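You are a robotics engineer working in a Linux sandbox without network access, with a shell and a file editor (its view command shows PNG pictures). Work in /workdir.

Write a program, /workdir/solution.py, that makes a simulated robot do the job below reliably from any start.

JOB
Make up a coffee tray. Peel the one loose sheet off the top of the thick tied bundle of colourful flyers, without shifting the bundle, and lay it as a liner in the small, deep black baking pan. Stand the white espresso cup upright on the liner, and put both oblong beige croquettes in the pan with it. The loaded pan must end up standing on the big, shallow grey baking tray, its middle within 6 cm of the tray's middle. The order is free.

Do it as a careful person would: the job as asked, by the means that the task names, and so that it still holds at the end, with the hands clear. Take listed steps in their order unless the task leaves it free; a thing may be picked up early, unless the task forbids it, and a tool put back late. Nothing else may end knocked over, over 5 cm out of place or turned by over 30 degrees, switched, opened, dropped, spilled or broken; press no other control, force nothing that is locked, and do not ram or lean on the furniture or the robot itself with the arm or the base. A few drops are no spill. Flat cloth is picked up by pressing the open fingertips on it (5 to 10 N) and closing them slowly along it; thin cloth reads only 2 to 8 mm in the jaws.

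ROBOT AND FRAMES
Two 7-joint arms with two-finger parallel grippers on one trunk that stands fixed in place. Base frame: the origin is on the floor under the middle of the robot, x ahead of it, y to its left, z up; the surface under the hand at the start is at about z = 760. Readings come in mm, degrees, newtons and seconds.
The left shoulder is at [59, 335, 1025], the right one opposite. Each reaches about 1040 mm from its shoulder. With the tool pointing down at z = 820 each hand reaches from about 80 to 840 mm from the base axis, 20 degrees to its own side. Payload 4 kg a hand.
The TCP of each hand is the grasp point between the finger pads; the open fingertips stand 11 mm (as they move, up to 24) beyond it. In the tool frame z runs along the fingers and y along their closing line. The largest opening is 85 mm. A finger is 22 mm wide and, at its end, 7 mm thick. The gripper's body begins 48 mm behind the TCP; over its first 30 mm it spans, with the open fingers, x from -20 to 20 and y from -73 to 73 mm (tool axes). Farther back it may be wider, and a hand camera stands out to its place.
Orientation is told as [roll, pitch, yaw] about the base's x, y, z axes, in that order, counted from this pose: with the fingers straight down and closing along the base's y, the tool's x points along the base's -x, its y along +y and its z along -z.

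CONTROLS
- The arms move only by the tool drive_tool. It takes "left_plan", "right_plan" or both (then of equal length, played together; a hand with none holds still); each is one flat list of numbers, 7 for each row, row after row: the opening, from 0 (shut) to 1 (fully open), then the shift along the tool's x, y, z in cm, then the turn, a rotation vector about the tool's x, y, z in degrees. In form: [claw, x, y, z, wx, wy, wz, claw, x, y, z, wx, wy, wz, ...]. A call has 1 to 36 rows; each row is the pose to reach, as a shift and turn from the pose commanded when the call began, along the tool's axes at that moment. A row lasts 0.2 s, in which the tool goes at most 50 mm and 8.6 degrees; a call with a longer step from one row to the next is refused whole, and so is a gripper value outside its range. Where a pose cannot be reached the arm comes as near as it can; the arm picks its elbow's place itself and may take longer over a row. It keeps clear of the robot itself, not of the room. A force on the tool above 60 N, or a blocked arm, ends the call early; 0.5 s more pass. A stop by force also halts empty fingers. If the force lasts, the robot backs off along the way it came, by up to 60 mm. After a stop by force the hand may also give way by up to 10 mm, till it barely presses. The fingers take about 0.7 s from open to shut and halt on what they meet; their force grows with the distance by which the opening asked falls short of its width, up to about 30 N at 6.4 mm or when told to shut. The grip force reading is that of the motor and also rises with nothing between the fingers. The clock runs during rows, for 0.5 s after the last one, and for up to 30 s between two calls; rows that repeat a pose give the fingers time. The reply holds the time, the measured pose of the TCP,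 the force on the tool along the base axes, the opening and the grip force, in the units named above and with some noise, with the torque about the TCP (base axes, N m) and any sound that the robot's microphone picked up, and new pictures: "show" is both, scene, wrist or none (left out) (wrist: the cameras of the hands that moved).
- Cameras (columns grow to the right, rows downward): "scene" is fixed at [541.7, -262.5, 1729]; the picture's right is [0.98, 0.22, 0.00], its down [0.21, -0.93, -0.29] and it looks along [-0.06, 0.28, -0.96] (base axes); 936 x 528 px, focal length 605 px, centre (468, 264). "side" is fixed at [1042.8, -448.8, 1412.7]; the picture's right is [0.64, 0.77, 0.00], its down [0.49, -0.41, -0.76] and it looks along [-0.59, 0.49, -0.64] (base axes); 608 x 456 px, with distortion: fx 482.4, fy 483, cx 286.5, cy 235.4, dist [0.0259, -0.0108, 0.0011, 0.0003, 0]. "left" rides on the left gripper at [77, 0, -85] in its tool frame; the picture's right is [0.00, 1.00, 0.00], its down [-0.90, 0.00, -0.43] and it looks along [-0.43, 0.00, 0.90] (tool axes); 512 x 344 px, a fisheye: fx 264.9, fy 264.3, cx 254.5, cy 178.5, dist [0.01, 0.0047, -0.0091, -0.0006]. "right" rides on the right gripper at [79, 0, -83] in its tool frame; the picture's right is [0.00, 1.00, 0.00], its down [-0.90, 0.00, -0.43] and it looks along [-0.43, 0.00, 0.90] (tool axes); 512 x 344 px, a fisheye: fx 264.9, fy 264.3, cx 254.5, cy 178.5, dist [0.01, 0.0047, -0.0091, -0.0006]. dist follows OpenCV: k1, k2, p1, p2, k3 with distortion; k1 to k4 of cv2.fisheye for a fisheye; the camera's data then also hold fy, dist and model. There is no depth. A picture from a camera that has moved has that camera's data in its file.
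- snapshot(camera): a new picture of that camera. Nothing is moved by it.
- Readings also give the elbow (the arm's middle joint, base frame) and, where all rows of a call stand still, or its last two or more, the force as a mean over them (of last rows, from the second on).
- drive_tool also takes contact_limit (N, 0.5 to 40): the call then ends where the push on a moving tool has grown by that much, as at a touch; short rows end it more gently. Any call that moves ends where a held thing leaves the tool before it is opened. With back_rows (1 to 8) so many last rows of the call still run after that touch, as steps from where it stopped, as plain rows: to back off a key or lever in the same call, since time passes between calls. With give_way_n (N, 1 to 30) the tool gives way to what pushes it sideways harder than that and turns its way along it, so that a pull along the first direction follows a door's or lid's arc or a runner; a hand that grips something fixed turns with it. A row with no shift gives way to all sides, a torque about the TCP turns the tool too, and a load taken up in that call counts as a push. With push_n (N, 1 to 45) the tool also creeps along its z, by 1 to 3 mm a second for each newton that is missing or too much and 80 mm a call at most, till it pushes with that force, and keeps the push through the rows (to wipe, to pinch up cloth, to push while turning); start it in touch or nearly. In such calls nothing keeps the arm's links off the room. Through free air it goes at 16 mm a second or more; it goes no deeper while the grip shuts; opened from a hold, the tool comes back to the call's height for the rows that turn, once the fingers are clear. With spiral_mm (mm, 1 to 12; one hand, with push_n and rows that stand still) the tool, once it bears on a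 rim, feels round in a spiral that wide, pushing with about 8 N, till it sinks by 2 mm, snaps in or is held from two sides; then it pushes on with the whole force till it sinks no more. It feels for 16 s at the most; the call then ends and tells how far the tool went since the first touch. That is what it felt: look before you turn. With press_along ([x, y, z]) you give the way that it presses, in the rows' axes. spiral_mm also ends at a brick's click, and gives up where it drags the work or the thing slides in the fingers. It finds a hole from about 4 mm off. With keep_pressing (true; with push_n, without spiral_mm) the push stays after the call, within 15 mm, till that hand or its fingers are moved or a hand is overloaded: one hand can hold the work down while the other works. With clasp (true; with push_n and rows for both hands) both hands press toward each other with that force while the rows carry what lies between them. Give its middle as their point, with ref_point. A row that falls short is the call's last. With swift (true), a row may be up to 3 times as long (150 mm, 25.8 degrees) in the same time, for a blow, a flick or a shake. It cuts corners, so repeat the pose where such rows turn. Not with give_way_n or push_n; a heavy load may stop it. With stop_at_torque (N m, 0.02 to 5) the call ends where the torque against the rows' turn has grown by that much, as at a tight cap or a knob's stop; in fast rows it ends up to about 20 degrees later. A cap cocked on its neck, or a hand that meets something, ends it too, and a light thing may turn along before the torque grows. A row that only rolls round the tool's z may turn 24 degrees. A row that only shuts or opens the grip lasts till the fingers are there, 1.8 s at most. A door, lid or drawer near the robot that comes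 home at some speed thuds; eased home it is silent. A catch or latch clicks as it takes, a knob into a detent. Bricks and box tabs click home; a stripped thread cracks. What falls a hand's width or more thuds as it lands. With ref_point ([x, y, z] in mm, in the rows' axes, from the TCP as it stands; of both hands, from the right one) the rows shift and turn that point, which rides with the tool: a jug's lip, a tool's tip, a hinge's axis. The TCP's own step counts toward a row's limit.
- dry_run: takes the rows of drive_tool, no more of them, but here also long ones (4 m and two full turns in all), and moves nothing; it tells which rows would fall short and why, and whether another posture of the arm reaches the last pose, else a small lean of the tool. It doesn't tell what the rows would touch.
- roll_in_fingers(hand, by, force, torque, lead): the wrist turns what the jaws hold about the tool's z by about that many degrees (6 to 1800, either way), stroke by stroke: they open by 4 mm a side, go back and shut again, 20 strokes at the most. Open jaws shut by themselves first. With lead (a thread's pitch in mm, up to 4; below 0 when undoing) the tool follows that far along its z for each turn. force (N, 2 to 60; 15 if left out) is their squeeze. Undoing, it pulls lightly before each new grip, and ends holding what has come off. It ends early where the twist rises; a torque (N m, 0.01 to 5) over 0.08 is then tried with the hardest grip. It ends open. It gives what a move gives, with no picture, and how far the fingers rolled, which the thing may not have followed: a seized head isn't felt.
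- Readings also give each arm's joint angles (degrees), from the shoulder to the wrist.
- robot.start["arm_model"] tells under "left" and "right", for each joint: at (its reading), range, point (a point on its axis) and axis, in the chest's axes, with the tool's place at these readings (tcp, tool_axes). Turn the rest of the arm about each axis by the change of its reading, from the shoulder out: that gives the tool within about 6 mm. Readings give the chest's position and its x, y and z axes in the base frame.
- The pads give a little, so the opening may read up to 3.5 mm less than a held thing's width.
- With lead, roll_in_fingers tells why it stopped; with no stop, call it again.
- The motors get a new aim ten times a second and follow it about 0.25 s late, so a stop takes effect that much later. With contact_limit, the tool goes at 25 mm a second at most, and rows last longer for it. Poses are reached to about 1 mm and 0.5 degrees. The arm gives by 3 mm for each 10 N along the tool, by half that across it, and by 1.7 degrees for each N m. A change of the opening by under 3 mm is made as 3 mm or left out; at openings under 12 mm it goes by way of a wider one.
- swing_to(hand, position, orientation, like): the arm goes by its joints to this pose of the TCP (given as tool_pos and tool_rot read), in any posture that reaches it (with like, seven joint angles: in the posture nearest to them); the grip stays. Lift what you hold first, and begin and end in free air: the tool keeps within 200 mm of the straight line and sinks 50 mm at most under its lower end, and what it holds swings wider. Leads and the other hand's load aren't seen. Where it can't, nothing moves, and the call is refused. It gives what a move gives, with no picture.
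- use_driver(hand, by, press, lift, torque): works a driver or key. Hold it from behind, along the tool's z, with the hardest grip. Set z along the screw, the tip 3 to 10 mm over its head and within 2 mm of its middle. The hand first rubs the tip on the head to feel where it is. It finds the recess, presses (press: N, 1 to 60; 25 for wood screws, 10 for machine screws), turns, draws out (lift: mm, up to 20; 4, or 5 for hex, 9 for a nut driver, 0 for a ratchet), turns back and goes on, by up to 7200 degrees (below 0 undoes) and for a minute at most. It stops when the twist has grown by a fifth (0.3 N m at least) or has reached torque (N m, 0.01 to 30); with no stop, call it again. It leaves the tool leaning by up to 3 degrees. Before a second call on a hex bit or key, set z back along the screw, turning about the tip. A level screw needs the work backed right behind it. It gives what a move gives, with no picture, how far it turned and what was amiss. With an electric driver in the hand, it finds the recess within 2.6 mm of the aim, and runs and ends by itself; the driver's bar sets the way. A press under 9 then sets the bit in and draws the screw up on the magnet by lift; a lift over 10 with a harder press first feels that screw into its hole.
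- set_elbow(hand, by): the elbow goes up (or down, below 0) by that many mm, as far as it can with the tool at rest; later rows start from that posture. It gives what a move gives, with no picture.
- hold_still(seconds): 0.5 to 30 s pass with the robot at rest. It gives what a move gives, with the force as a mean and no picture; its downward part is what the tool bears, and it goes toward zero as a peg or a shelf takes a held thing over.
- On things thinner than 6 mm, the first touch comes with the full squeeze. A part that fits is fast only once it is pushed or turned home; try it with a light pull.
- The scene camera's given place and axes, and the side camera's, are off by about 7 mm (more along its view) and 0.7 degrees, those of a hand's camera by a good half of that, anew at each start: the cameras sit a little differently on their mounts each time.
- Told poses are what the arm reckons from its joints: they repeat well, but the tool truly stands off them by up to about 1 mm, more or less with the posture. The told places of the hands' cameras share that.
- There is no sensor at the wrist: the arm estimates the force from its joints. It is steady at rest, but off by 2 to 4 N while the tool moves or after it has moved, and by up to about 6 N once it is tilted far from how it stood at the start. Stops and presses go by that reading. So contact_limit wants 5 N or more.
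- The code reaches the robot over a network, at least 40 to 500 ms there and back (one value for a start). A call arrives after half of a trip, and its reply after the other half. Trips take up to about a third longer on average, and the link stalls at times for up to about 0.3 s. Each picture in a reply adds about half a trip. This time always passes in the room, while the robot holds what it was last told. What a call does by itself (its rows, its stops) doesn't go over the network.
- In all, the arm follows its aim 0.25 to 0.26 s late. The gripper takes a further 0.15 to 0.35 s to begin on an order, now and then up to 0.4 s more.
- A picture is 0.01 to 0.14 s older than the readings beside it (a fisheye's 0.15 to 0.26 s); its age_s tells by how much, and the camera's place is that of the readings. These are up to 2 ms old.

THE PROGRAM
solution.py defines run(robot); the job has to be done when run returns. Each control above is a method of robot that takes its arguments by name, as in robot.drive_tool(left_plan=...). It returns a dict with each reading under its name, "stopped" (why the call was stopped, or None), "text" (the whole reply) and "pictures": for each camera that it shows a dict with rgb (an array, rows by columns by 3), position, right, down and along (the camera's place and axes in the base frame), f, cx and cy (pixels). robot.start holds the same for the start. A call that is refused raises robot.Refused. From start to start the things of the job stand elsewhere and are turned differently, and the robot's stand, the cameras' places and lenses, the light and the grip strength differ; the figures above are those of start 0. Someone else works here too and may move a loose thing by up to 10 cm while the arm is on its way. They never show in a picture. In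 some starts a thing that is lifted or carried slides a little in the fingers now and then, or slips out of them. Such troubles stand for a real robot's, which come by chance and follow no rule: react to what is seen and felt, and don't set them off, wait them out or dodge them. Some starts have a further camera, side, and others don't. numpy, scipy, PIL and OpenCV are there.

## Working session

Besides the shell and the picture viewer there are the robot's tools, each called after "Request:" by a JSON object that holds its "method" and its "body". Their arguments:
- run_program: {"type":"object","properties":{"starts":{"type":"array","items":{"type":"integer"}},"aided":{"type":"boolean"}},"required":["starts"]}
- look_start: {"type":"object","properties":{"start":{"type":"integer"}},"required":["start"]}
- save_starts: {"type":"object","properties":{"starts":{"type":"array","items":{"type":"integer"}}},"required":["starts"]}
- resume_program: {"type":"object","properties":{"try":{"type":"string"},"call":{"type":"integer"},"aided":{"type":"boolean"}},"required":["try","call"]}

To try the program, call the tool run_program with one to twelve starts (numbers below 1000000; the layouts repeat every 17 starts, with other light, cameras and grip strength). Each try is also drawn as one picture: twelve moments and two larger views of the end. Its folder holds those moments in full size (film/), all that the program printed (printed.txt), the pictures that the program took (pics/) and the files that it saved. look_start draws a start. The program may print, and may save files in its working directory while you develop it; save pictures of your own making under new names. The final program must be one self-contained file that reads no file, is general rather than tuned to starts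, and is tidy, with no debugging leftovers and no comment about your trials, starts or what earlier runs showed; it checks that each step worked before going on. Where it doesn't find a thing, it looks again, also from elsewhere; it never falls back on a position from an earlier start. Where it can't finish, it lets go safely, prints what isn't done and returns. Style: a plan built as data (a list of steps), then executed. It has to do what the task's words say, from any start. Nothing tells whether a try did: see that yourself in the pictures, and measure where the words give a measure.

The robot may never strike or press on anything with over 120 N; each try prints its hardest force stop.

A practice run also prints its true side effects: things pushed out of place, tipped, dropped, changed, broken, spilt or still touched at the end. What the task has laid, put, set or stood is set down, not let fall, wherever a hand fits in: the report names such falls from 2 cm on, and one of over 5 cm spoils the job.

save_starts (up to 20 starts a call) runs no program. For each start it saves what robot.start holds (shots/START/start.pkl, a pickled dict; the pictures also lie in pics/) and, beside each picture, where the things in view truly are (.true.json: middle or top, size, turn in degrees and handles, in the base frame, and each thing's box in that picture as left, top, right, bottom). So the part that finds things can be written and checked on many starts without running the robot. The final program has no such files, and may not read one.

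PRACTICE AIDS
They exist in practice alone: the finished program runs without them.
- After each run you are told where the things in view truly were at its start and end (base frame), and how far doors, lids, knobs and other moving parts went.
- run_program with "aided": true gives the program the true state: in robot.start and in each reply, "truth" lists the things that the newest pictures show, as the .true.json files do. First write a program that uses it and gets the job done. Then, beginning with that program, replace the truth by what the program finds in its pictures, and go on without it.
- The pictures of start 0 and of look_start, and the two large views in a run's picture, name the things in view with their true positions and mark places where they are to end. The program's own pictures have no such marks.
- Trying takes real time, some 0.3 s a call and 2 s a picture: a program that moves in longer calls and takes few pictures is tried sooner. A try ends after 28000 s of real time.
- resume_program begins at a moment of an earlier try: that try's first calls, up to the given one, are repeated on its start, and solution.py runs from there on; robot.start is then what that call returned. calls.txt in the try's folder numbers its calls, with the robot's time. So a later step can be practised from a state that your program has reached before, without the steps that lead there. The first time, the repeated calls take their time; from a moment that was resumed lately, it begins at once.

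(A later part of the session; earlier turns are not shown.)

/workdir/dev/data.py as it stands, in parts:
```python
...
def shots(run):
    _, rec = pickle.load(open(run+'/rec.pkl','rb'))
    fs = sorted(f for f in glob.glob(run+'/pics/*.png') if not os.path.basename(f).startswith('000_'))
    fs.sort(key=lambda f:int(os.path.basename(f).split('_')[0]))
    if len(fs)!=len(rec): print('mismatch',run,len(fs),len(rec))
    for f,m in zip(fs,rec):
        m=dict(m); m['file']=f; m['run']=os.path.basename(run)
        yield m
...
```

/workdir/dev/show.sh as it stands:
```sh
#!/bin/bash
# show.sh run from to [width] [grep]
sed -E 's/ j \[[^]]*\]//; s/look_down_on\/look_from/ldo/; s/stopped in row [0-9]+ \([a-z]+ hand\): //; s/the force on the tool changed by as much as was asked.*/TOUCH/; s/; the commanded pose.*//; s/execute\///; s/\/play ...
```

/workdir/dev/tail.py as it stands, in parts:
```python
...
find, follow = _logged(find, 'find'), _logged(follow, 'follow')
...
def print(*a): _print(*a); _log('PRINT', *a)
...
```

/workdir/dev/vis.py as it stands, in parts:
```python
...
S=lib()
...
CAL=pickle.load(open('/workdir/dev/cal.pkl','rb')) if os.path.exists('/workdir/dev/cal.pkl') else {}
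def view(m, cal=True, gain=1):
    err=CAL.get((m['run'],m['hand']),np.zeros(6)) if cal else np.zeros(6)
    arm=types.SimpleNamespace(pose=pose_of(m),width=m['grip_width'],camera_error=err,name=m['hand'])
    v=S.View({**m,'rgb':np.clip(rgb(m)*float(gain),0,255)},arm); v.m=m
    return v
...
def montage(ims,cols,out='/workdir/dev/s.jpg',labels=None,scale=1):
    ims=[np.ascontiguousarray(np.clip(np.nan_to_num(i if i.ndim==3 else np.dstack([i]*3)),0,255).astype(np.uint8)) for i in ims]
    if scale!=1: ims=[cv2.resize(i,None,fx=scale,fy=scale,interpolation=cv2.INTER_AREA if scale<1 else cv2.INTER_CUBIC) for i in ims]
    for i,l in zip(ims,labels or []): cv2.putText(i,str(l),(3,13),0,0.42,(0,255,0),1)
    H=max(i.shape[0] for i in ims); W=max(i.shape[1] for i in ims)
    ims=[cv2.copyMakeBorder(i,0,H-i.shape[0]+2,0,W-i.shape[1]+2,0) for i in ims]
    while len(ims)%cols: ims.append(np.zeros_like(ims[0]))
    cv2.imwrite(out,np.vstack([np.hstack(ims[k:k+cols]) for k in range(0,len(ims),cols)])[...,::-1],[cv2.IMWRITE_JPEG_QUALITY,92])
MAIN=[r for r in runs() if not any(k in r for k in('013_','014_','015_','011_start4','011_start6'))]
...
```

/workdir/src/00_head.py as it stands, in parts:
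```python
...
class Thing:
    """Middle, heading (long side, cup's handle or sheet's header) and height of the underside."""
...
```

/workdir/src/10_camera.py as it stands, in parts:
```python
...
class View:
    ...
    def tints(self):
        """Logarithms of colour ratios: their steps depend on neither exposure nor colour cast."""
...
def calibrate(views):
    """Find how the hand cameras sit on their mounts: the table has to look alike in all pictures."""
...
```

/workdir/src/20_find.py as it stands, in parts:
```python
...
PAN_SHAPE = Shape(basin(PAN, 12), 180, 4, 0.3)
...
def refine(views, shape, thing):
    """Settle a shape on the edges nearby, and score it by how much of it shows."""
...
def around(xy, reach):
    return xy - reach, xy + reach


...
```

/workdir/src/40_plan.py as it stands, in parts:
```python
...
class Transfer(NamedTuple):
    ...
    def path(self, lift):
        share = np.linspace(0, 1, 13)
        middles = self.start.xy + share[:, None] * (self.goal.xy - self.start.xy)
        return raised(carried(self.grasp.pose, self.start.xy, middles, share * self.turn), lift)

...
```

```bash
cd /workdir; dev/show.sh 025_start47 15 110 230; for r in 42 43 45 41; do echo == $r; dev/show.sh 025_start$r 0 400 160 "PRINT|follow (pan|cup|cro)" | awk 'NR<40' | tr -s ' ' | tr '\n' ';' | cut -c1-1800; echo; done
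```

```text
15 PIC right survey/look_from/look
18 PIC right survey/look_from/look
21 PIC right survey/look_from/look
    find tray [686,49 y0 s0.83]
    find pan [408,240 y90 s0.80]
    find bundle [424,-220 y-1 s0.72]
    find cup [429,-15 y103 s0.91]
    find croquette [627,-141 y78 s0.87] [720,-240 y86 s0.82] [943,349 y165 s0.34]
    find sheet [400,-220 y96 s0.54] [366,-223 y96 s0.44] [406,-284 y275 s0.37]
23 71.5 L PAN/move/approach/travel [493, 241, 935] [0, 0, 90] F [-0.4, 1.8, 0.6] w 85.3 0.1  
24 72.8 L PAN/move/approach/travel/go [491, 240, 903] [0, 0, 90] F [-0.6, 0.0, 1.7] w 85.3 0.0  
26 PIC left PAN/move/approach/look
    follow pan [408,240 y-90 s0.80] -> [410,240 y-90 s0.96]
27 75.6 L PAN/move/approach/travel/go [492, 240, 838] [0, 0, 90] F [0.9, 0.2, 1.9] w 32.5 0.1  
29 PIC left PAN/move/approach/look ('baking pan', [411.0, 299.0, 780.0], 0.0, 0)
    follow pan [410,240 y-90 s0.96] -> [412,240 y-91 s0.33]
30 80.1 L PAN/move/pick/feel_to [495, 239, 798] [0, 0, 89] F [1.2, 0.4, 1.4] w 32.5 0.1  
31 81.8 L PAN/move/pick/grip [495, 239, 798] [0, 0, 90] F [0.6, 0.1, 1.6] w 3.1 16.7  
32 86.5 L PAN/move/go [666, 132, 842] [0, 0, 180] F [0.2, 1.0, -1.1] w 3.1 17.6  
33 89.7 L PAN/move/set_down/touch_down/feel_to [666, 132, 806] [0, 0, -180] F [-1.2, 0.5, 2.2] w 2.9 16.6 TOUCH
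34 91.2 L PAN/move/set_down/grip [666, 132, 806] [0, 0, -180] F [-1.0, 0.4, 2.5] w 22.1 0.1  
35 93.3 L PAN/move/set_down/go [666, 132, 907] [0, 0, -180] F [0.6, 0.5, -0.8] w 22.1 0.0  
39 PIC left PAN/inspect/close/look ('baking pan', [608.0, 49.0, 792.0], 90.0, 5)
42 PIC left PAN/inspect/close/look
    follow tray [686,49 y0 s0.83] -> [686,50 y0 s0.81]
    follow pan [666,49 y0 s0.00] -> [604,48 y-0 s0.87]
    find croquette
43 105.4 L PAN/move/approach/travel [604, 131, 934] [0, 0, 179] F [0.0, -1.2, 0.4] w 85.3 0.0  
44 106.6 L PAN/move/approach/travel/go [604, 132, 906] [0, 0, 180] F [0.5, 0.4, 2.3] w 85.3 0.1  
46 PIC left PAN/move/approach/look
    follow pan [604,48 y-0 s0.87] -> [607,48 y0 s0.40]
47 109.4 L PAN/move/approach/travel/go [607, 132, 842] [0, 0, -180] F [0.9, -0.5, 2.6] w 32.0 0.0  
49 PIC left PAN/move/approach/look
    follow pan [607,48 y0 s0.40] -> [622,77 y90 s0.65]
53 PIC left PAN/move/approach/close/look
56 PIC left PAN/move/approach/close/look
    follow pan [607,48 y0 s0.40] -> [605,49 y0 s0.93]
57 123.0 L PAN/move/approach/travel [605, 132, 935] [0, 0, -180] F [0.2, 0.6, 0.9] w 83.2 0.0  
58 124.3 L PAN/move/approach/travel/go [605, 132, 906] [0, 0, 180] F [-0.1, -0.5, 2.0] w 83.2 0.1  
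60 PIC left PAN/move/approach/look
    follow pan [605,49 y0 s0.93] -> [607,48 y0 s0.41]
61 127.1 L PAN/move/approach/travel/go [607, 133, 841] [0, 0, -180] F [0.0, 0.3, 2.0] w 32.5 0.1  
63 PIC left PAN/move/approach/look
    follow pan [607,48 y0 s0.41] -> [622,74 y90 s0.64]
67 PIC left PAN/move/approach/close/look
70 PIC left PAN/move/approach/close/look
    follow pan [607,48 y0 s0.41] -> [605,49 y0 s0.93]
71 140.8 L PAN/move/approach/travel [604, 132, 935] [0, 0, -180] F [-1.0, -0.1, 1.3] w 83.2 0.0  
72 142.1 L PAN/move/approach/travel/go [605, 132, 907] [0, 0, -180] F [-0.7, 0.7, 2.1] w 83.2 0.1  
74 PIC left PAN/move/approach/look
    follow pan [605,49 y0 s0.93] -> [607,49 y0 s0.36]
75 145.3 L PAN/move/approach/travel/go [607, 132, 841] [0, 0, -180] F [-1.2, -0.7, 2.1] w 32.5 0.0  
77 PIC left PAN/move/approach/look
    follow pan [607,49 y0 s0.36] -> [622,78 y89 s0.66]
81 PIC left PAN/move/approach/close/look
84 PIC left PAN/move/approach/close/look
    follow pan [607,49 y0 s0.36] -> [605,49 y0 s0.93]
85 158.9 L PAN/move/approach/travel [604, 132, 935] [0, 0, -180] F [-0.5, -1.0, 1.5] w 83.7 0.1  
86 160.1 L PAN/move/approach/travel/go [605, 132, 907] [0, 0, -180] F [0.1, 0.9, 1.3] w 83.7 0.1  
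88 PIC left PAN/move/approach/look
    follow pan [605,49 y0 s0.93] -> [607,48 y0 s0.37]
89 163.0 L PAN/move/approach/travel/go [606, 131, 841] [0, 0, -180] F [0.4, 0.6, 1.4] w 32.0 0.1  
91 PIC left PAN/move/approach/look
    follow pan [607,48 y0 s0.37] -> [622,74 y90 s0.63]
95 PIC left PAN/move/approach/close/look
98 PIC left PAN/move/approach/close/look
    follow pan [607,48 y0 s0.37] -> [605,49 y0 s0.93]
PRINT put the pan on the tray: the pan does not stay in place
101 PIC left survey/look_from/look
104 PIC left survey/look_from/look
107 PIC left survey/look_from/look
== 42
 follow pan [431,208 y1 s0.86] -> [432,210 y1 s0.72]; follow pan [432,210 y1 s0.72] -> [431,211 y2 s0.64]; follow pan [718,49 y0 s0.00] -> [719,49 y0 s0.95]; follow pan [719,49 y0 s0.95] -> [721,48 y0 s0.94]; follow pan [721,48 y0 s0.94] -> [720,48 y1 s0.76]; follow cup [514,-6 y176 s0.88] -> [515,-4 y176 s0.95]; follow cup [515,-4 y176 s0.95] -> [516,-5 y176 s0.91]; follow pan [720,48 y1 s0.76] -> [719,49 y0 s0.79]; follow cup [759,49 y180 s0.00] -> [758,48 y182 s0.96]; follow croquette [703,-140 y136 s0.76] -> [703,-140 y137 s0.91]; follow croquette [703,-140 y137 s0.91] -> [703,-140 y137 s0.88]; follow pan [719,49 y0 s0.79] -> [720,48 y0 s0.78]; follow cup [759,47 y182 s0.96] -> [759,47 y182 s0.97]; follow croquette [773,-230 y63 s0.70] -> [774,-230 y65 s0.94]; follow croquette [774,-230 y65 s0.94] -> [774,-230 y65 s0.93]; follow pan [720,48 y0 s0.78] -> [720,48 y0 s0.78]; follow cup [759,47 y182 s0.97] -> [759,47 y182 s0.97];

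== 43
 follow pan [461,240 y90 s0.89] -> [461,240 y90 s0.91]; follow pan [461,240 y90 s0.91] -> [461,241 y90 s0.90]; follow pan [698,105 y-3 s0.00] -> [698,105 y-3 s0.94]; follow pan [698,105 y-3 s0.94] -> [697,106 y-3 s0.94]; follow pan [697,106 y-3 s0.94] -> [695,105 y-3 s0.62]; follow cup [459,51 y88 s0.94] -> [459,51 y88 s0.97]; follow cup [459,51 y88 s0.97] -> [459,50 y88 s0.95]; follow pan [695,105 y-3 s0.62] -> [735,110 y177 s0.66]; follow cup [775,108 y147 s0.00] -> [746,92 y149 s0.96]; follow pan [735,110 y-3 s0.66] -> [734,111 y-3 s0.58]; follow pan [734,111 y-3 s0.58] -> [734,111 y-3 s0.41]; follow pan [699,107 y-3 s0.00] -> [701,105 y-2 s0.77]; follow cup [712,88 y149 s0.96] -> [713,96 y167 s0.89]; follow croquette [701,-306 y127 s0.80] -> [702,-306 y127 s0.94]; follow croquette [702,-306 y127 s0.94] -> None; follow croquette [702,-306 y127 s0.94] -> [702,-307 y126 s0.92]; follow croquette [702,-307 y126 s0.92] -> [701,-307 y126 s0.93]; follow croquette [701,-307 y126 s0.93] -> [702,-307 y127 s0.88]; follow pan [701,105 y-2 s0.77] -> [700,106 y-3 s0.72]; follow cup [713,96 y166 s0.89] -> [713,95 y172 s0.91]; follow croquette [761,-148 y64 s0.77] -> [763,-147 y63 s0.94]; follow croquette [763,-147 y63 s0.94] -> [763,-147 y63 s0.96]; follow pan [700,106 y-3 s0.72] -> [701,106 y-3 s0.71]; follow cup [713,95 y172 s0.91] -> [715,97 y177 s0.84];

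== 45
 follow pan [527,326 y-11 s0.83] -> [526,326 y-11 s0.85]; follow pan [526,326 y-11 s0.85] -> [461,334 y169 s0.93]; follow pan [526,326 y-11 s0.85] -> [459,333 y169 s0.92]; follow pan [459,333 y169 s0.92] -> [461,333 y169 s0.75]; follow pan [461,333 y169 s0.75] -> [461,334 y169 s0.76]; follow pan [716,49 y0 s0.00] -> [716,49 y-0 s0.93]; follow pan [716,49 y-0 s0.93] -> [717,47 y0 s0.92]; follow pan [717,47 y0 s0.92] -> [717,47 y0 s0.71]; follow cup [501,-53 y90 s0.91] -> [501,-52 y88 s0.95]; follow cup [501,-52 y88 s0.95] -> [501,-52 y87 s0.95]; follow pan [717,47 y0 s0.71] -> [715,49 y-0 s0.77]; follow cup [755,49 y90 s0.00] -> [757,47 y94 s0.96]; follow croquette [680,-167 y137 s0.81] -> [681,-167 y135 s0.82]; follow croquette [681,-167 y135 s0.82] -> [683,-168 y133 s0.68]; follow pan [715,49 y-0 s0.77] -> [716,47 y0 s0.74]; follow cup [758,46 y94 s0.96] -> [759,45 y95 s0.95]; follow croquette [756,-295 y85 s0.73] -> [754,-297 y81 s0.90]; follow croquette [754,-297 y81 s0.90] -> [754,-297 y80 s0.86]; follow pan [716,47 y0 s0.74] -> [716,47 y0 s0.74]; follow cup [758,45 y95 s0.95] -> [758,45 y95 s0.96];

== 41
 follow pan [565,283 y-1 s0.88] -> [565,284 y-1 s0.92]; follow pan [565,284 y-1 s0.92] -> [564,283 y-1 s0.91]; follow pan [718,50 y0 s0.00] -> [720,49 y-0 s0.95]; follow pan [720,49 y-0 s0.95] -> [720,49 y0 s0.93]; follow pan [720,49 y0 s0.93] -> [720,48 y0 s0.67]; follow cup [431,21 y332 s0.84] -> [431,20 y331 s0.95]; follow cup [431,20 y331 s0.95] -> [460,92 y341 s0.98]; follow cup [431,20 y331 s0.95] -> [461,92 y342 s0.93]; follow cup [461,92 y342 s0.93] -> [461,92 y342 s0.95]; follow cup [461,92 y342 s0.95] -> [461,91 y342 s0.96]; follow pan [720,48 y0 s0.67] -> [720,49 y0 s0.69]; follow cup [750,49 y315 s0.00] -> [750,50 y315 s0.95]; follow croquette [682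,-177 y135 s0.69] -> [682,-177 y137 s0.93]; follow croquette [682,-177 y137 s0.93] -> [682,-177 y137 s0.84]; follow pan [720,49 y0 s0.69] -> [720,48 y0 s0.73]; follow cup [751,49 y315 s0.95] -> [751,49 y315 s0.95]; follow croquette [744,-153 y88 s0.58] -> [746,-153 y85 s0.86]; follow croquette [746,-153 y85 s0.86] -> [747,-152 y82 s0.84]; follow pan [720,48 y0 s0.73] -> [720,48 y0 s0.73]; follow cup [751,49 y315 s0.95] -> [751,49 y315 s0.95];
```

View /workdir/runs/025_start47/film.png

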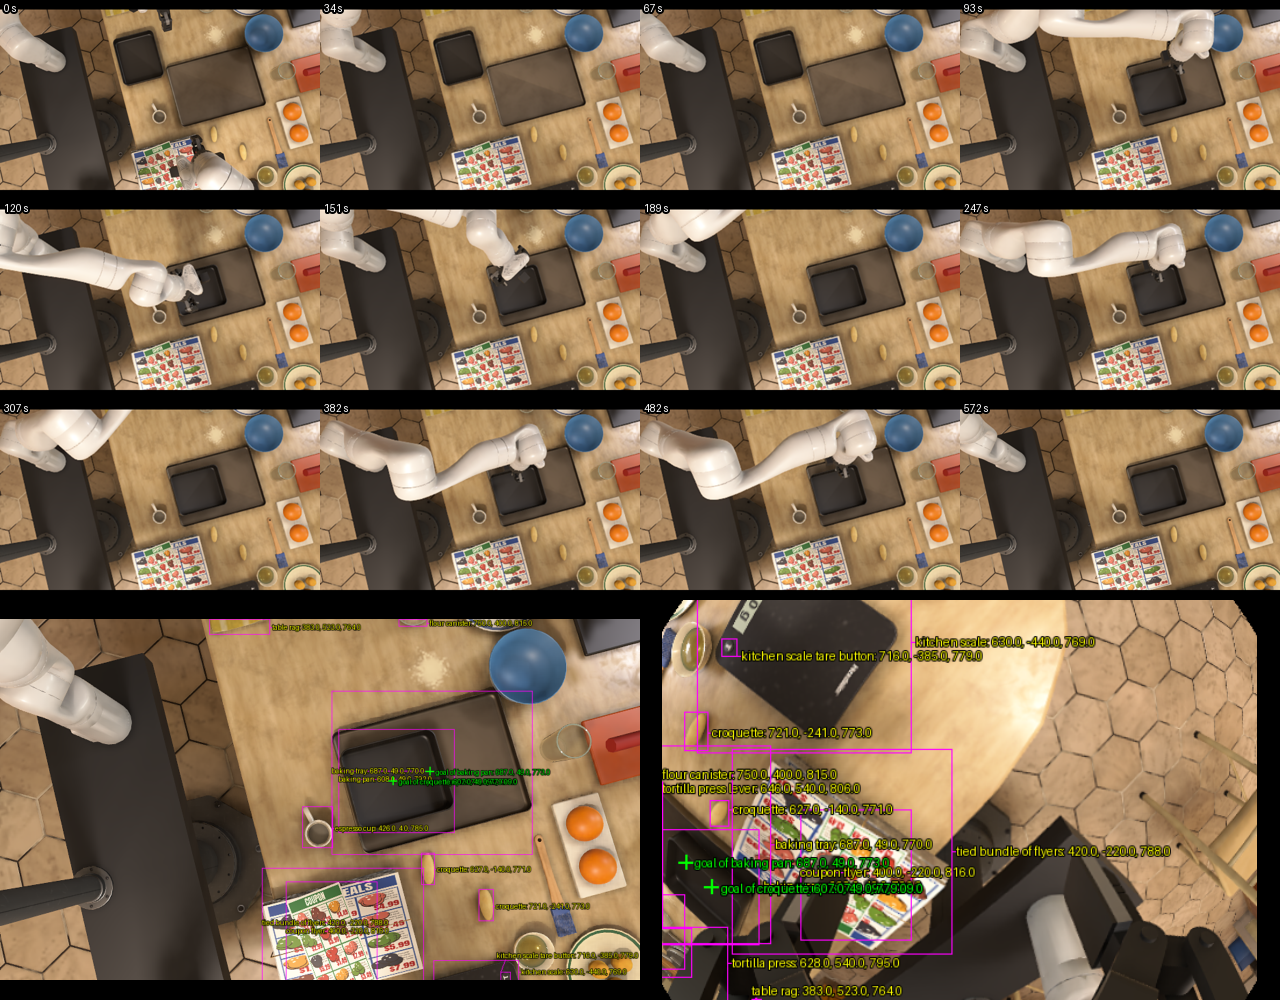

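```bash
cd /workdir; dev/show.sh 025_start43 60 135 260 | grep -v "travel"; ls runs/025_start47/pics | head -30
```

```text
60 142.8 R LIN/peel [463, -358, 828] [-62, 0, -174] F [-2.8, 0.6, 0.3] w 1.6 19.6  
61 143.9 R LIN/peel/grip [463, -358, 828] [-62, 0, -174] F [-2.8, 0.5, 0.2] w 1.6 19.1  
62 147.5 R LIN/peel/go [455, -282, 1048] [-45, 0, -174] F [-1.4, 0.0, 0.3] w 1.6 18.9  
63 152.0 R LIN/go [767, 101, 1046] [-45, 0, 87] F [-1.3, -2.6, -0.5] w 1.6 18.7  
65 PIC right LIN/look ('coupon flyer', [810.0, 96.0, 956.0], None, None, [[773.0, 155.0, 1042.0], [767.0, 46.0, 1045.0], [825.0, 37.0, 860.0], [829.0, 147.0, 857.0]], 0.35)
    follow pan [698,105 y-3 s0.94] -> [697,106 y-3 s0.94]
66 160.5 R LIN/go [616, 110, 820] [-35, 0, 87] F [-0.9, -1.3, 1.3] w 1.6 19.2  
67 162.1 R LIN/grip [616, 110, 820] [-35, 0, 87] F [0.3, -1.0, 1.7] w 15.2 0.1  
68 164.6 R LIN/go [575, 112, 881] [-35, 0, 88] F [-0.7, -1.5, 0.6] w 15.6 0.0  
72 PIC right LIN/inspect/close/look ('coupon flyer', [694.0, 105.0, 771.0], None, None, [[603.0, 164.0, 792.0], [597.0, 55.0, 791.0], [791.0, 45.0, 768.0], [796.0, 155.0, 768.0]], 1.0) ('baking pan', [697.0, 105.0, 784.0], 87.0, 0)
75 PIC right LIN/inspect/close/look
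    follow tray [707,106 y87 s0.99] -> [706,106 y87 s0.99]
    follow pan [697,106 y-3 s0.94] -> [695,105 y-3 s0.62]
    follow sheet [695,105 y-3 s0.00] -> [693,105 y-3 s0.67]
    find croquette
80 PIC left CUP/move/approach/look
    follow cup [459,51 y88 s0.94] -> [459,51 y88 s0.97]
83 PIC left CUP/move/approach/look
    follow cup [459,51 y88 s0.97] -> [459,50 y88 s0.95]
84 197.0 L CUP/move/pick/feel_to [458, 51, 796] [0, 4, 88] F [0.2, -0.6, 0.5] w 72.8 0.0  
85 199.2 L CUP/move/pick/grip [459, 51, 796] [0, 4, 89] F [0.0, 0.8, 0.9] w 52.0 21.3  
86 203.2 L CUP/move/go [734, 102, 867] [0, 4, 147] F [0.8, 0.9, -0.6] w 52.4 21.6  
87 206.6 L CUP/move/set_down/touch_down/feel_to [735, 102, 832] [0, 4, 147] F [1.4, -1.1, 0.5] w 52.4 22.1 TOUCH
88 207.9 L CUP/move/set_down/touch_down/go [734, 102, 836] [0, 4, 147] F [1.1, -0.4, -0.8] w 52.4 21.8  
89 209.4 L CUP/move/set_down/touch_down/feel_to [735, 102, 832] [0, 4, 147] F [-0.6, -0.4, -1.2] w 52.4 21.4 TOUCH
90 210.9 L CUP/move/set_down/grip [735, 102, 832] [0, 4, 147] F [-0.8, -0.3, -1.6] w 66.8 0.1  
91 212.8 L CUP/move/set_down/go [735, 104, 908] [0, 4, 147] F [1.3, 0.5, -0.4] w 66.8 0.1  
95 PIC left CUP/inspect/close/look ('coupon flyer', [732.0, 111.0, 771.0], None, None, [[641.0, 170.0, 791.0], [635.0, 60.0, 791.0], [829.0, 51.0, 768.0], [834.0, 161.0, 768.0]], 1.0) ('baking pan', [735.0, 111.0, 784.0], 87.0, 0) ('espresso cup', [731.0, 103.
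98 PIC left CUP/inspect/close/look
    follow tray [706,106 y87 s0.99] -> [707,106 y87 s0.86]
    follow pan [695,105 y-3 s0.62] -> [735,110 y177 s0.66]
    follow cup [775,108 y147 s0.00] -> [746,92 y149 s0.96]
    find croquette
102 PIC left PAN/move/approach/look
    follow pan [735,110 y-3 s0.66] -> [734,111 y-3 s0.58]
105 PIC left PAN/move/approach/look
    follow pan [734,111 y-3 s0.58] -> [734,111 y-3 s0.41]
106 233.8 L PAN/move/pick/feel_to [735, 195, 802] [0, 10, 178] F [-0.7, -0.7, 0.1] w 32.5 0.0  
107 235.5 L PAN/move/pick/grip [736, 195, 803] [0, 10, 177] F [1.6, -1.7, 1.5] w 3.2 18.0  
108 237.8 L PAN/move/go [701, 190, 881] [0, 10, 177] F [0.2, -0.3, -4.2] w 3.2 17.6  
109 243.4 L PAN/move/set_down/touch_down/feel_to [702, 189, 803] [0, 10, 178] F [0.3, -0.8, -0.1] w 2.8 17.5 TOUCH
110 245.1 L PAN/move/set_down/grip [702, 189, 803] [0, 10, 177] F [0.6, -0.6, -0.6] w 22.0 0.1  
111 247.3 L PAN/move/set_down/go [701, 190, 907] [0, 10, 177] F [0.4, -0.6, -0.5] w 22.0 0.1  
115 PIC left PAN/inspect/close/look ('coupon flyer', [700.0, 114.0, 771.0], None, None, [[608.0, 173.0, 791.0], [603.0, 63.0, 789.0], [796.0, 55.0, 768.0], [801.0, 164.0, 768.0]], 1.0) ('baking pan', [702.0, 106.0, 784.0], 87.0, 0) ('espresso cup', [698.0, 106
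118 PIC left PAN/inspect/close/look
    follow tray [707,106 y87 s0.86] -> [708,106 y87 s0.99]
    follow pan [699,107 y-3 s0.00] -> [701,105 y-2 s0.77]
    follow cup [712,88 y149 s0.96] -> [713,96 y167 s0.89]
    find croquette
123 PIC right CRO/move/approach/look
    follow croquette [701,-306 y127 s0.80] -> [702,-306 y127 s0.94]
126 PIC right CRO/move/approach/look
    follow croquette [702,-306 y127 s0.94] -> None
130 PIC right CRO/move/approach/close/look
133 PIC right CRO/move/approach/close/look
    follow croquette [702,-306 y127 s0.94] -> [702,-307 y126 s0.92]
000_left.json
000_left.png
000_right.json
000_right.png
000_scene.json
000_scene.png
000_side.json
000_side.png
007_left.json
007_left.png
011_left.json
011_left.png
015_left.json
015_left.png
020_right.json
020_right.png
024_right.json
024_right.png
028_right.json
028_right.png
035_left.json
035_left.png
038_left.json
038_left.png
052_left.json
052_left.png
055_left.json
055_left.png
060_left.json
060_left.png
```

```bash
cd /workdir; cat dev/vis.py; cat dev/evalnear.py; cat dev/sheet.py; dev/show.sh 025_start42 0 200 200 | grep -v "follow\|find\|PIC" | awk '{print $1,$2,$4}' | awk 'NR>1 && $2-p>7 {print} {p=$2}'
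```

```text
import sys, types, glob, os, pickle; sys.path.insert(0,'/workdir/dev')
import numpy as np, cv2
from data import runs, shots, rgb
from scipy.spatial.transform import Rotation
def lib(files=None):
    m = types.ModuleType('sol'); sys.modules['sol'] = m
    for f in files or sorted(glob.glob('/workdir/src/[0-2]*.py')): exec(compile(open(f).read(), f, 'exec'), m.__dict__)
    return m
S=lib()
T={}; exec(open('/workdir/dev/truthfind.py').read(), {**S.__dict__}, T); 
TF=dict(S.__dict__); exec(open('/workdir/dev/truthfind.py').read(), TF)
def pose_of(m):
    spin = Rotation.from_euler("xyz", m['tool_rot'], degrees=True)
    fingers = spin.apply([0, 0, -1])
    lean = np.degrees(np.arctan2(S.norm(fingers[:2]), -fingers[2])) * S.unit(S.heading(fingers))
    level = Rotation.from_rotvec([-lean[1], lean[0], 0], degrees=True) * spin
    return np.array([*m['tool_pos'], S.heading(level.apply([1, 0, 0])), *lean])
CAL=pickle.load(open('/workdir/dev/cal.pkl','rb')) if os.path.exists('/workdir/dev/cal.pkl') else {}
def view(m, cal=True, gain=1):
    err=CAL.get((m['run'],m['hand']),np.zeros(6)) if cal else np.zeros(6)
    arm=types.SimpleNamespace(pose=pose_of(m),width=m['grip_width'],camera_error=err,name=m['hand'])
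    v=S.View({**m,'rgb':np.clip(rgb(m)*float(gain),0,255)},arm); v.m=m
    return v
def top(v,xy,z,half=(150,150),px=1.,image=None):
    """x up, y left"""
    xs=xy[0]+np.arange(half[0],-half[0],-px); ys=xy[1]+np.arange(half[1],-half[1],-px)
    P=np.stack([*np.meshgrid(xs,ys,indexing='ij'),np.full((len(xs),len(ys)),float(z))],-1)
    return v.sample(v.rgb if image is None else image,P)
def montage(ims,cols,out='/workdir/dev/s.jpg',labels=None,scale=1):
    ims=[np.ascontiguousarray(np.clip(np.nan_to_num(i if i.ndim==3 else np.dstack([i]*3)),0,255).astype(np.uint8)) for i in ims]
    if scale!=1: ims=[cv2.resize(i,None,fx=scale,fy=scale,interpolation=cv2.INTER_AREA if scale<1 else cv2.INTER_CUBIC) for i in ims]
    for i,l in zip(ims,labels or []): cv2.putText(i,str(l),(3,13),0,0.42,(0,255,0),1)
    H=max(i.shape[0] for i in ims); W=max(i.shape[1] for i in ims)
    ims=[cv2.copyMakeBorder(i,0,H-i.shape[0]+2,0,W-i.shape[1]+2,0) for i in ims]
    while len(ims)%cols: ims.append(np.zeros_like(ims[0]))
    cv2.imwrite(out,np.vstack([np.hstack(ims[k:k+cols]) for k in range(0,len(ims),cols)])[...,::-1],[cv2.IMWRITE_JPEG_QUALITY,92])
MAIN=[r for r in runs() if not any(k in r for k in('013_','014_','015_','011_start4','011_start6'))]
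import json
def start_view(s,hand):
    st=pickle.load(open(f'/workdir/shots/{s}/start.pkl','rb')); p=dict(st['pictures'][hand])
    t=json.load(open(f'/workdir/shots/{s}/pics/000_{hand}.true.json')); p['truth']=t if isinstance(t,list) else t.get('things',t)
    arm=types.SimpleNamespace(pose=pose_of(dict(tool_pos=st[hand+'_tool_pos'],tool_rot=st[hand+'_tool_rot'])),width=85.,camera_error=np.zeros(6),name=hand)
    v=S.View(p,arm); v.m=dict(run=str(s)); return v
STARTS=sorted(int(d) for d in os.listdir('/workdir/shots'))

def survey_shots(r): return [m for m in shots(r) if 'survey' in m['where']][:6]
def gain_for(r,level):
    """gain that brings the green of the wood beyond the bundle to a level, in the right camera"""
    if not level: return 1
    v=view(survey_shots(r)[3]); b=TF['find_bundles']([v])[0]
    return level/np.nanmedian(v.sample(v.rgb,S.at_height(b.xy+S.grid((190,-60),(330,100),10),760.))[...,1])
import sys,time; sys.path.insert(0,'/workdir/dev')
from vis import *
from evalfind import K
from multiprocessing import Pool
import warnings; warnings.simplefilter('ignore')
def groups(r):
    sh=list(shots(r)); k=0
    while k<len(sh):
        m=sh[k]; w=m['where'].replace('execute/',''); k+=1
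        if 'survey' in w: continue
        if 'inspect' in w:
            g=[m]
            if k<len(sh) and 'inspect' in sh[k]['where']: g.append(sh[k]); k+=1
            yield 'inspect%d'%len(g),g,['tray','pan','cup','cro','sheet']
        elif 'move/look' in w and m['grip_width']<60: yield 'hold_'+w[:7],[m],['tray'] if 'put_pan' in w else ['pan']+(['cup'] if 'croq' in w else [])
        elif w=='lay_liner/look' and m['grip_width']<60: yield 'hold_sheet%d'%(m['position'][2]>1000),[m],['pan']
        elif w.startswith('lay_liner'): yield 'slide',[m],['sheet','bundle']
        else: yield 'low' if m['grip_width']<80 else 'hover',[m],[{'put_pan':'pan','stand_c':'cup','put_cro':'cro'}[w[:7]]]
def one(r):
    out=[]; rng=np.random.default_rng(0)
    for name,g,kinds in groups(r):
        vs=[view(m) for m in g]; pan=TF['find_pans'](vs)
        for k in kinds:
            if sys.argv[1:] and k not in sys.argv[1:]: continue
            shape=getattr(S,K[k][0])._replace(least_score=0); true=TF[K[k][1]](vs)
            for t in true:
                if name.startswith('insp') and k in('cup','cro','sheet') and (not pan or pan[0].outside(t.xy,S.PAN)>0): continue
                if name in('hover','low') and k=='cro' and S.norm(t.xy-g[0]['tool_pos'][:2])>45: continue
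                if k=='sheet' and name!='slide': t=S.replace(t,z=768)
                found=S.find(vs,shape,S.around(t.xy+rng.uniform(-20,20,2),125),t.z,8 if k=='cro' else 5)
                c=[S.refine(vs,shape,S.replace(t,xy=t.xy+rng.uniform(-3,3,2),yaw=t.yaw+rng.uniform(-2,2)))]; o=[f for f in found if all(S.norm(f.xy-u.xy)>=20 for u in true)]
                out.append((name,k,c[0].score if c else 0,S.norm(c[0].xy-t.xy) if c else 99,abs(S.wrap(c[0].yaw-t.yaw,shape.symmetry)) if c else 99,o[0].score if o else 0,g[0]['run']+'/'+os.path.basename(g[0]['file'])[:3]))
    return out
if __name__=='__main__':
    cv2.setNumThreads(1)
    with Pool(2) as p: R=sum(p.map(one,MAIN,1),[])
    pickle.dump(R,open('/tmp/near.pkl','wb'))
    for key in sorted({r[:2] for r in R},key=lambda k:k[::-1]):
        rr=[r for r in R if r[:2]==key]; A=np.array([r[2:6] for r in rr],float)
        bad=[f"{r[6]} s{r[2]:.2f} e{r[3]:.0f}/{r[4]:.0f} x{r[5]:.2f}" for r in rr if r[2]<r[5]-.1 or r[3]>5 or r[4]>10]
        print(*key[::-1],len(rr),'score',np.percentile(A[:,0],[0,10,50]).round(2),'err',np.percentile(A[:,1],[50,90,100]).round(1),'yaw',np.percentile(A[:,2],[90,100]).round(),'false',np.percentile(A[:,3],[50,100]).round(2),len(bad),bad[:3])
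import sys,glob,cv2,numpy as np,os
# usage: sheet.py rundir pattern cols out [scale]
def sheet(files,cols,out,w=512):
    ims=[]
    for f in files:
        im=cv2.imread(f); h=int(im.shape[0]*w/im.shape[1]); im=cv2.resize(im,(w,h),interpolation=cv2.INTER_AREA)
        cv2.putText(im,os.path.basename(f)[:-4],(5,18),0,0.6,(0,255,0),2); ims.append(im)
    H=max(i.shape[0] for i in ims)
    ims=[cv2.copyMakeBorder(i,0,H-i.shape[0],0,0,0) for i in ims]
    while len(ims)%cols: ims.append(np.zeros_like(ims[0]))
    cv2.imwrite(out,np.vstack([np.hstack(ims[k:k+cols]) for k in range(0,len(ims),cols)]),[cv2.IMWRITE_JPEG_QUALITY,90])
if __name__=='__main__':
    cols=int(sys.argv[1]); w=int(sys.argv[2]); sheet(sys.argv[3:],cols,'/workdir/dev/s.jpg',w)
2 18.5 swing
43 122.3 PAN/move/approach/travel
64 169.2 LIN/slide/travel
86 221.7 LIN/go
97 250.1 CUP/move/approach/travel
118 302.2 CRO/move/approach/travel
138 345.6 CRO/move/approach/travel
```

```bash
cd /workdir; cat dev/data.py | head -30; cat dev/calib.py | head -30; python3 - <<'E'
import sys; sys.path.insert(0,'dev')
from vis import *
sh=list(shots('025_start47'))
print([(m['n'],os.path.basename(m['file'])) for m in sh[:14]])
montage([view(m).rgb for m in sh[6:12]],3,labels=[m['n'] for m in sh[6:12]],scale=.85)
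E
```

```text
import glob, pickle, os, numpy as np, cv2
def runs(pattern='*'):
    return sorted(d for d in glob.glob('/workdir/runs/'+pattern) if os.path.exists(d+'/rec.pkl'))
def shots(run):
    _, rec = pickle.load(open(run+'/rec.pkl','rb'))
    fs = sorted(f for f in glob.glob(run+'/pics/*.png') if not os.path.basename(f).startswith('000_'))
    fs.sort(key=lambda f:int(os.path.basename(f).split('_')[0]))
    if len(fs)!=len(rec): print('mismatch',run,len(fs),len(rec))
    for f,m in zip(fs,rec):
        m=dict(m); m['file']=f; m['run']=os.path.basename(run)
        yield m
def rgb(m): return cv2.imread(m['file'])[...,::-1].copy()
import sys,time; sys.path.insert(0,'/workdir/dev')
from vis import *
class A: pass
cal={}
for r in MAIN:
    sh=[m for m in shots(r) if 'survey' in m['where']]
    out=[]
    for k in range(0,len(sh)-5,6):
        vs=[view(m,False) for m in sh[k:k+6]]
        arms={h:A() for h in('left','right')}
        for a in arms.values(): a.camera_error=np.zeros(6)
        for v in vs: v.arm=arms[v.m['hand']]
        t=time.time(); S.calibrate(vs)
        if k==0:
            for h,a in arms.items(): cal[os.path.basename(r),h]=a.camera_error
        print(os.path.basename(r),*(a.camera_error.round(2) for a in arms.values()),getattr(S.calibrate,'info',''),round(time.time()-t,1))
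        if k>=6: break
pickle.dump(cal,open('/workdir/dev/cal.pkl','wb'))Traceback (most recent call last):
  File "<stdin>", line 3, in <module>
  File "/workdir/dev/data.py", line 5, in shots
    _, rec = pickle.load(open(run+'/rec.pkl','rb'))
                         ~~~~^^^^^^^^^^^^^^^^^^^^^
FileNotFoundError: [Errno 2] No such file or directory: '025_start47/rec.pkl'
```

View /workdir/dev/s.jpg

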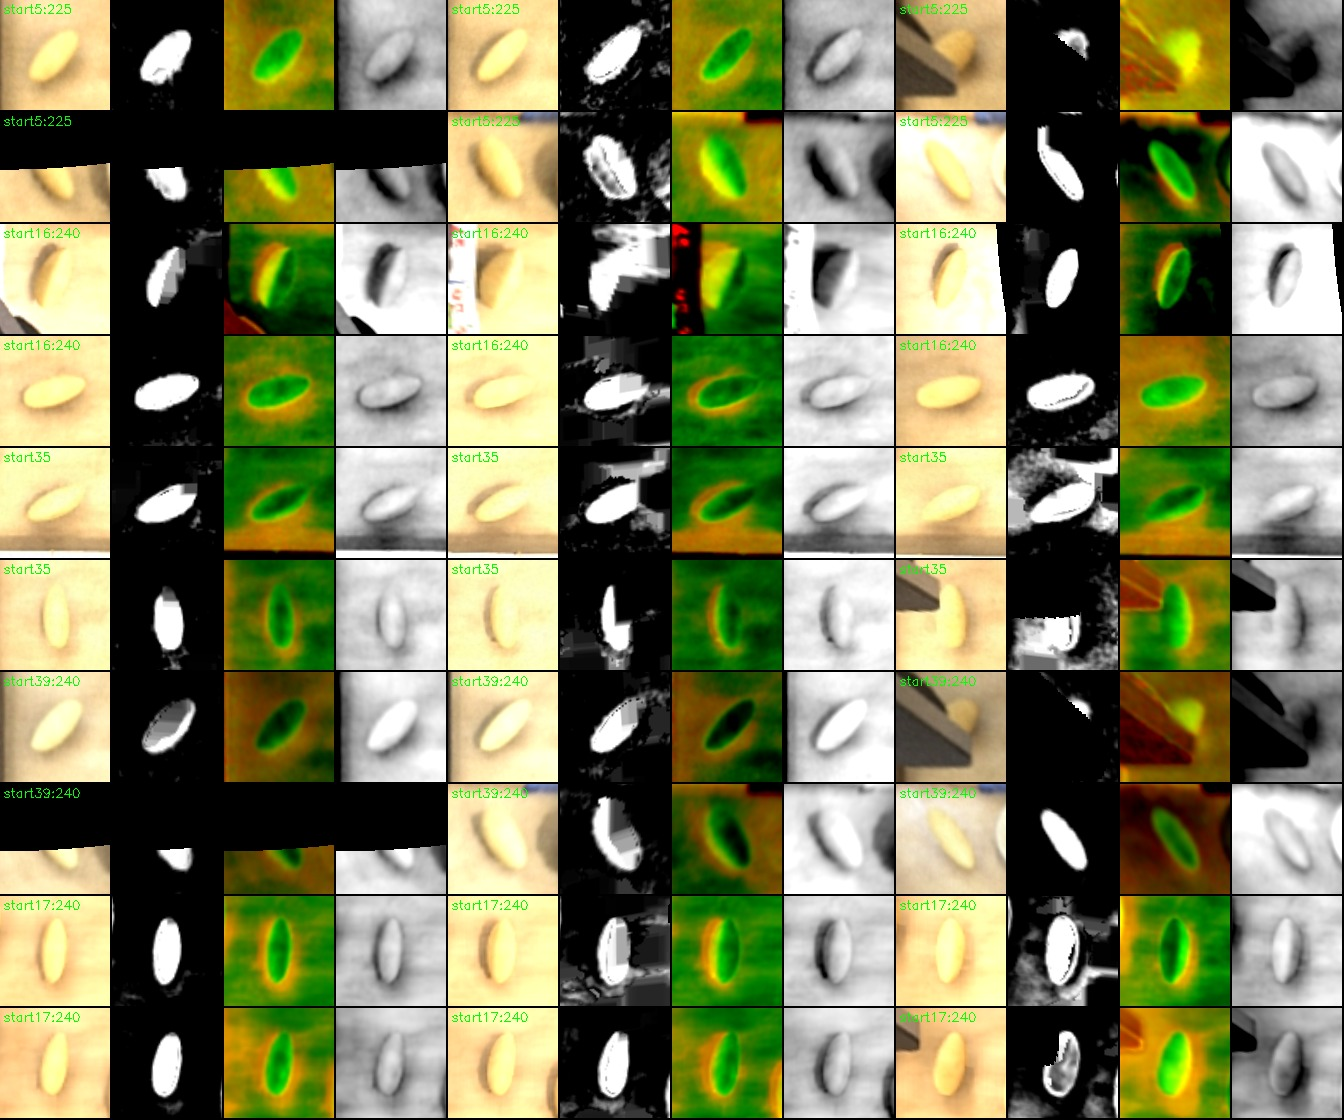

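```bash
cd /workdir; export OMP_NUM_THREADS=1 OPENBLAS_NUM_THREADS=1; cat > dev/calib.py <<'E'
import sys,time; sys.path.insert(0,'/workdir/dev')
from vis import *
from multiprocessing import Pool
class A: pass
def one(r):
    sh=[m for m in shots(r) if 'survey' in m['where']][:6]
    if len(sh)<6: return {}
    vs=[view(m,False) for m in sh]
    arms={h:A() for h in('left','right')}
    for a in arms.values(): a.camera_error=np.zeros(6)
    for v in vs: v.arm=arms[v.m['hand']]
    S.calibrate(vs)
    return {(os.path.basename(r),h):a.camera_error for h,a in arms.items()}
if __name__=='__main__':
    cv2.setNumThreads(1)
    with Pool(2) as p:
        for d in p.map(one,[r for r in MAIN if (os.path.basename(r),'left') not in CAL],1): CAL.update(d)
    pickle.dump(CAL,open('/workdir/dev/cal.pkl','wb')); print(len(CAL)//2)
E
python3 dev/calib.py 2>&1 | tail -3; python3 - <<'E'
import sys; sys.path.insert(0,'dev')
from vis import *
sh=list(shots('/workdir/runs/025_start47'))
montage([view(m).rgb for m in sh[6:12]],3,labels=[m['n'] for m in sh[6:12]],scale=.85)
v=view(sh[7]); t=S.Thing(np.array([411.,299.]),90.)
print(S.refine([v],S.PAN_SHAPE,t))
print(S.find([v],S.PAN_SHAPE._replace(least_score=0),S.around(np.array([410.,240.]),125)))
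E
```

```text
38
Thing(xy=array([412.00562758, 300.34718965]), yaw=np.float64(89.66709077826486), z=760.0, score=np.float64(0.47052740245899005))
[Thing(xy=array([411.61697329, 310.38423048]), yaw=np.float64(90.21272811830514), z=760.0, score=np.float64(0.45185749176389045)), Thing(xy=array([410.54775703, 115.96330663]), yaw=np.float64(89.98414273050547), z=760.0, score=np.float64(0.41736520946485656)), Thing(xy=array([394.0859018 , 130.94896635]), yaw=np.float64(-0.06788853703242184), z=760.0, score=np.float64(0.41177265457796397)), Thing(xy=array([459.17005084, 131.22990021]), yaw=np.float64(0.24535519032887293), z=760.0, score=np.float64(0.24257988653000379))]
```

View /workdir/dev/s.jpg

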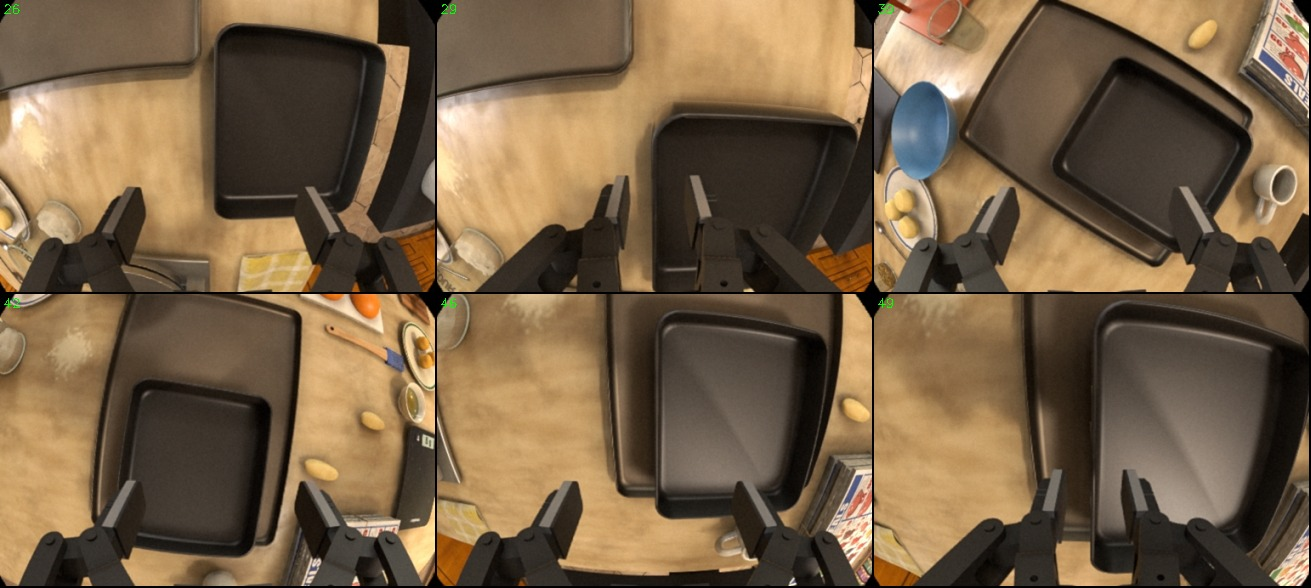

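```bash
cd /workdir; export OMP_NUM_THREADS=1 OPENBLAS_NUM_THREADS=1; python3 - <<'E'
import sys; sys.path.insert(0,'dev')
from vis import *
sh=[m for m in shots('/workdir/runs/025_start43') if m['n'] in (123,126) or 136<m['n']<142]
ims=[]
for m in sh:
    v=view(m); ims+=[v.rgb,255*v.tints['beige']]
    print(m['n'],m['grip_width'],S.refine([v],S.CROQUETTE_SHAPE,S.Thing(np.array([702.,-306]),127.)))
montage(ims,4,scale=.62)
E
```

```text
123 83.6 Thing(xy=array([ 701.639549  , -306.46158703]), yaw=np.float64(126.54032580333585), z=760.0, score=np.float64(0.9389665128160158))
126 39.6 Thing(xy=array([ 701.46775044, -306.66914232]), yaw=np.float64(126.89628366477915), z=760.0, score=np.float64(0.31701711264311855))
137 85.2 Thing(xy=array([ 701.44860735, -306.52657412]), yaw=np.float64(126.11408920196467), z=760.0, score=np.float64(0.9315105499916135))
140 39.2 Thing(xy=array([ 701.57965483, -306.53957855]), yaw=np.float64(126.56258664438867), z=760.0, score=np.float64(0.8848240868879036))
```

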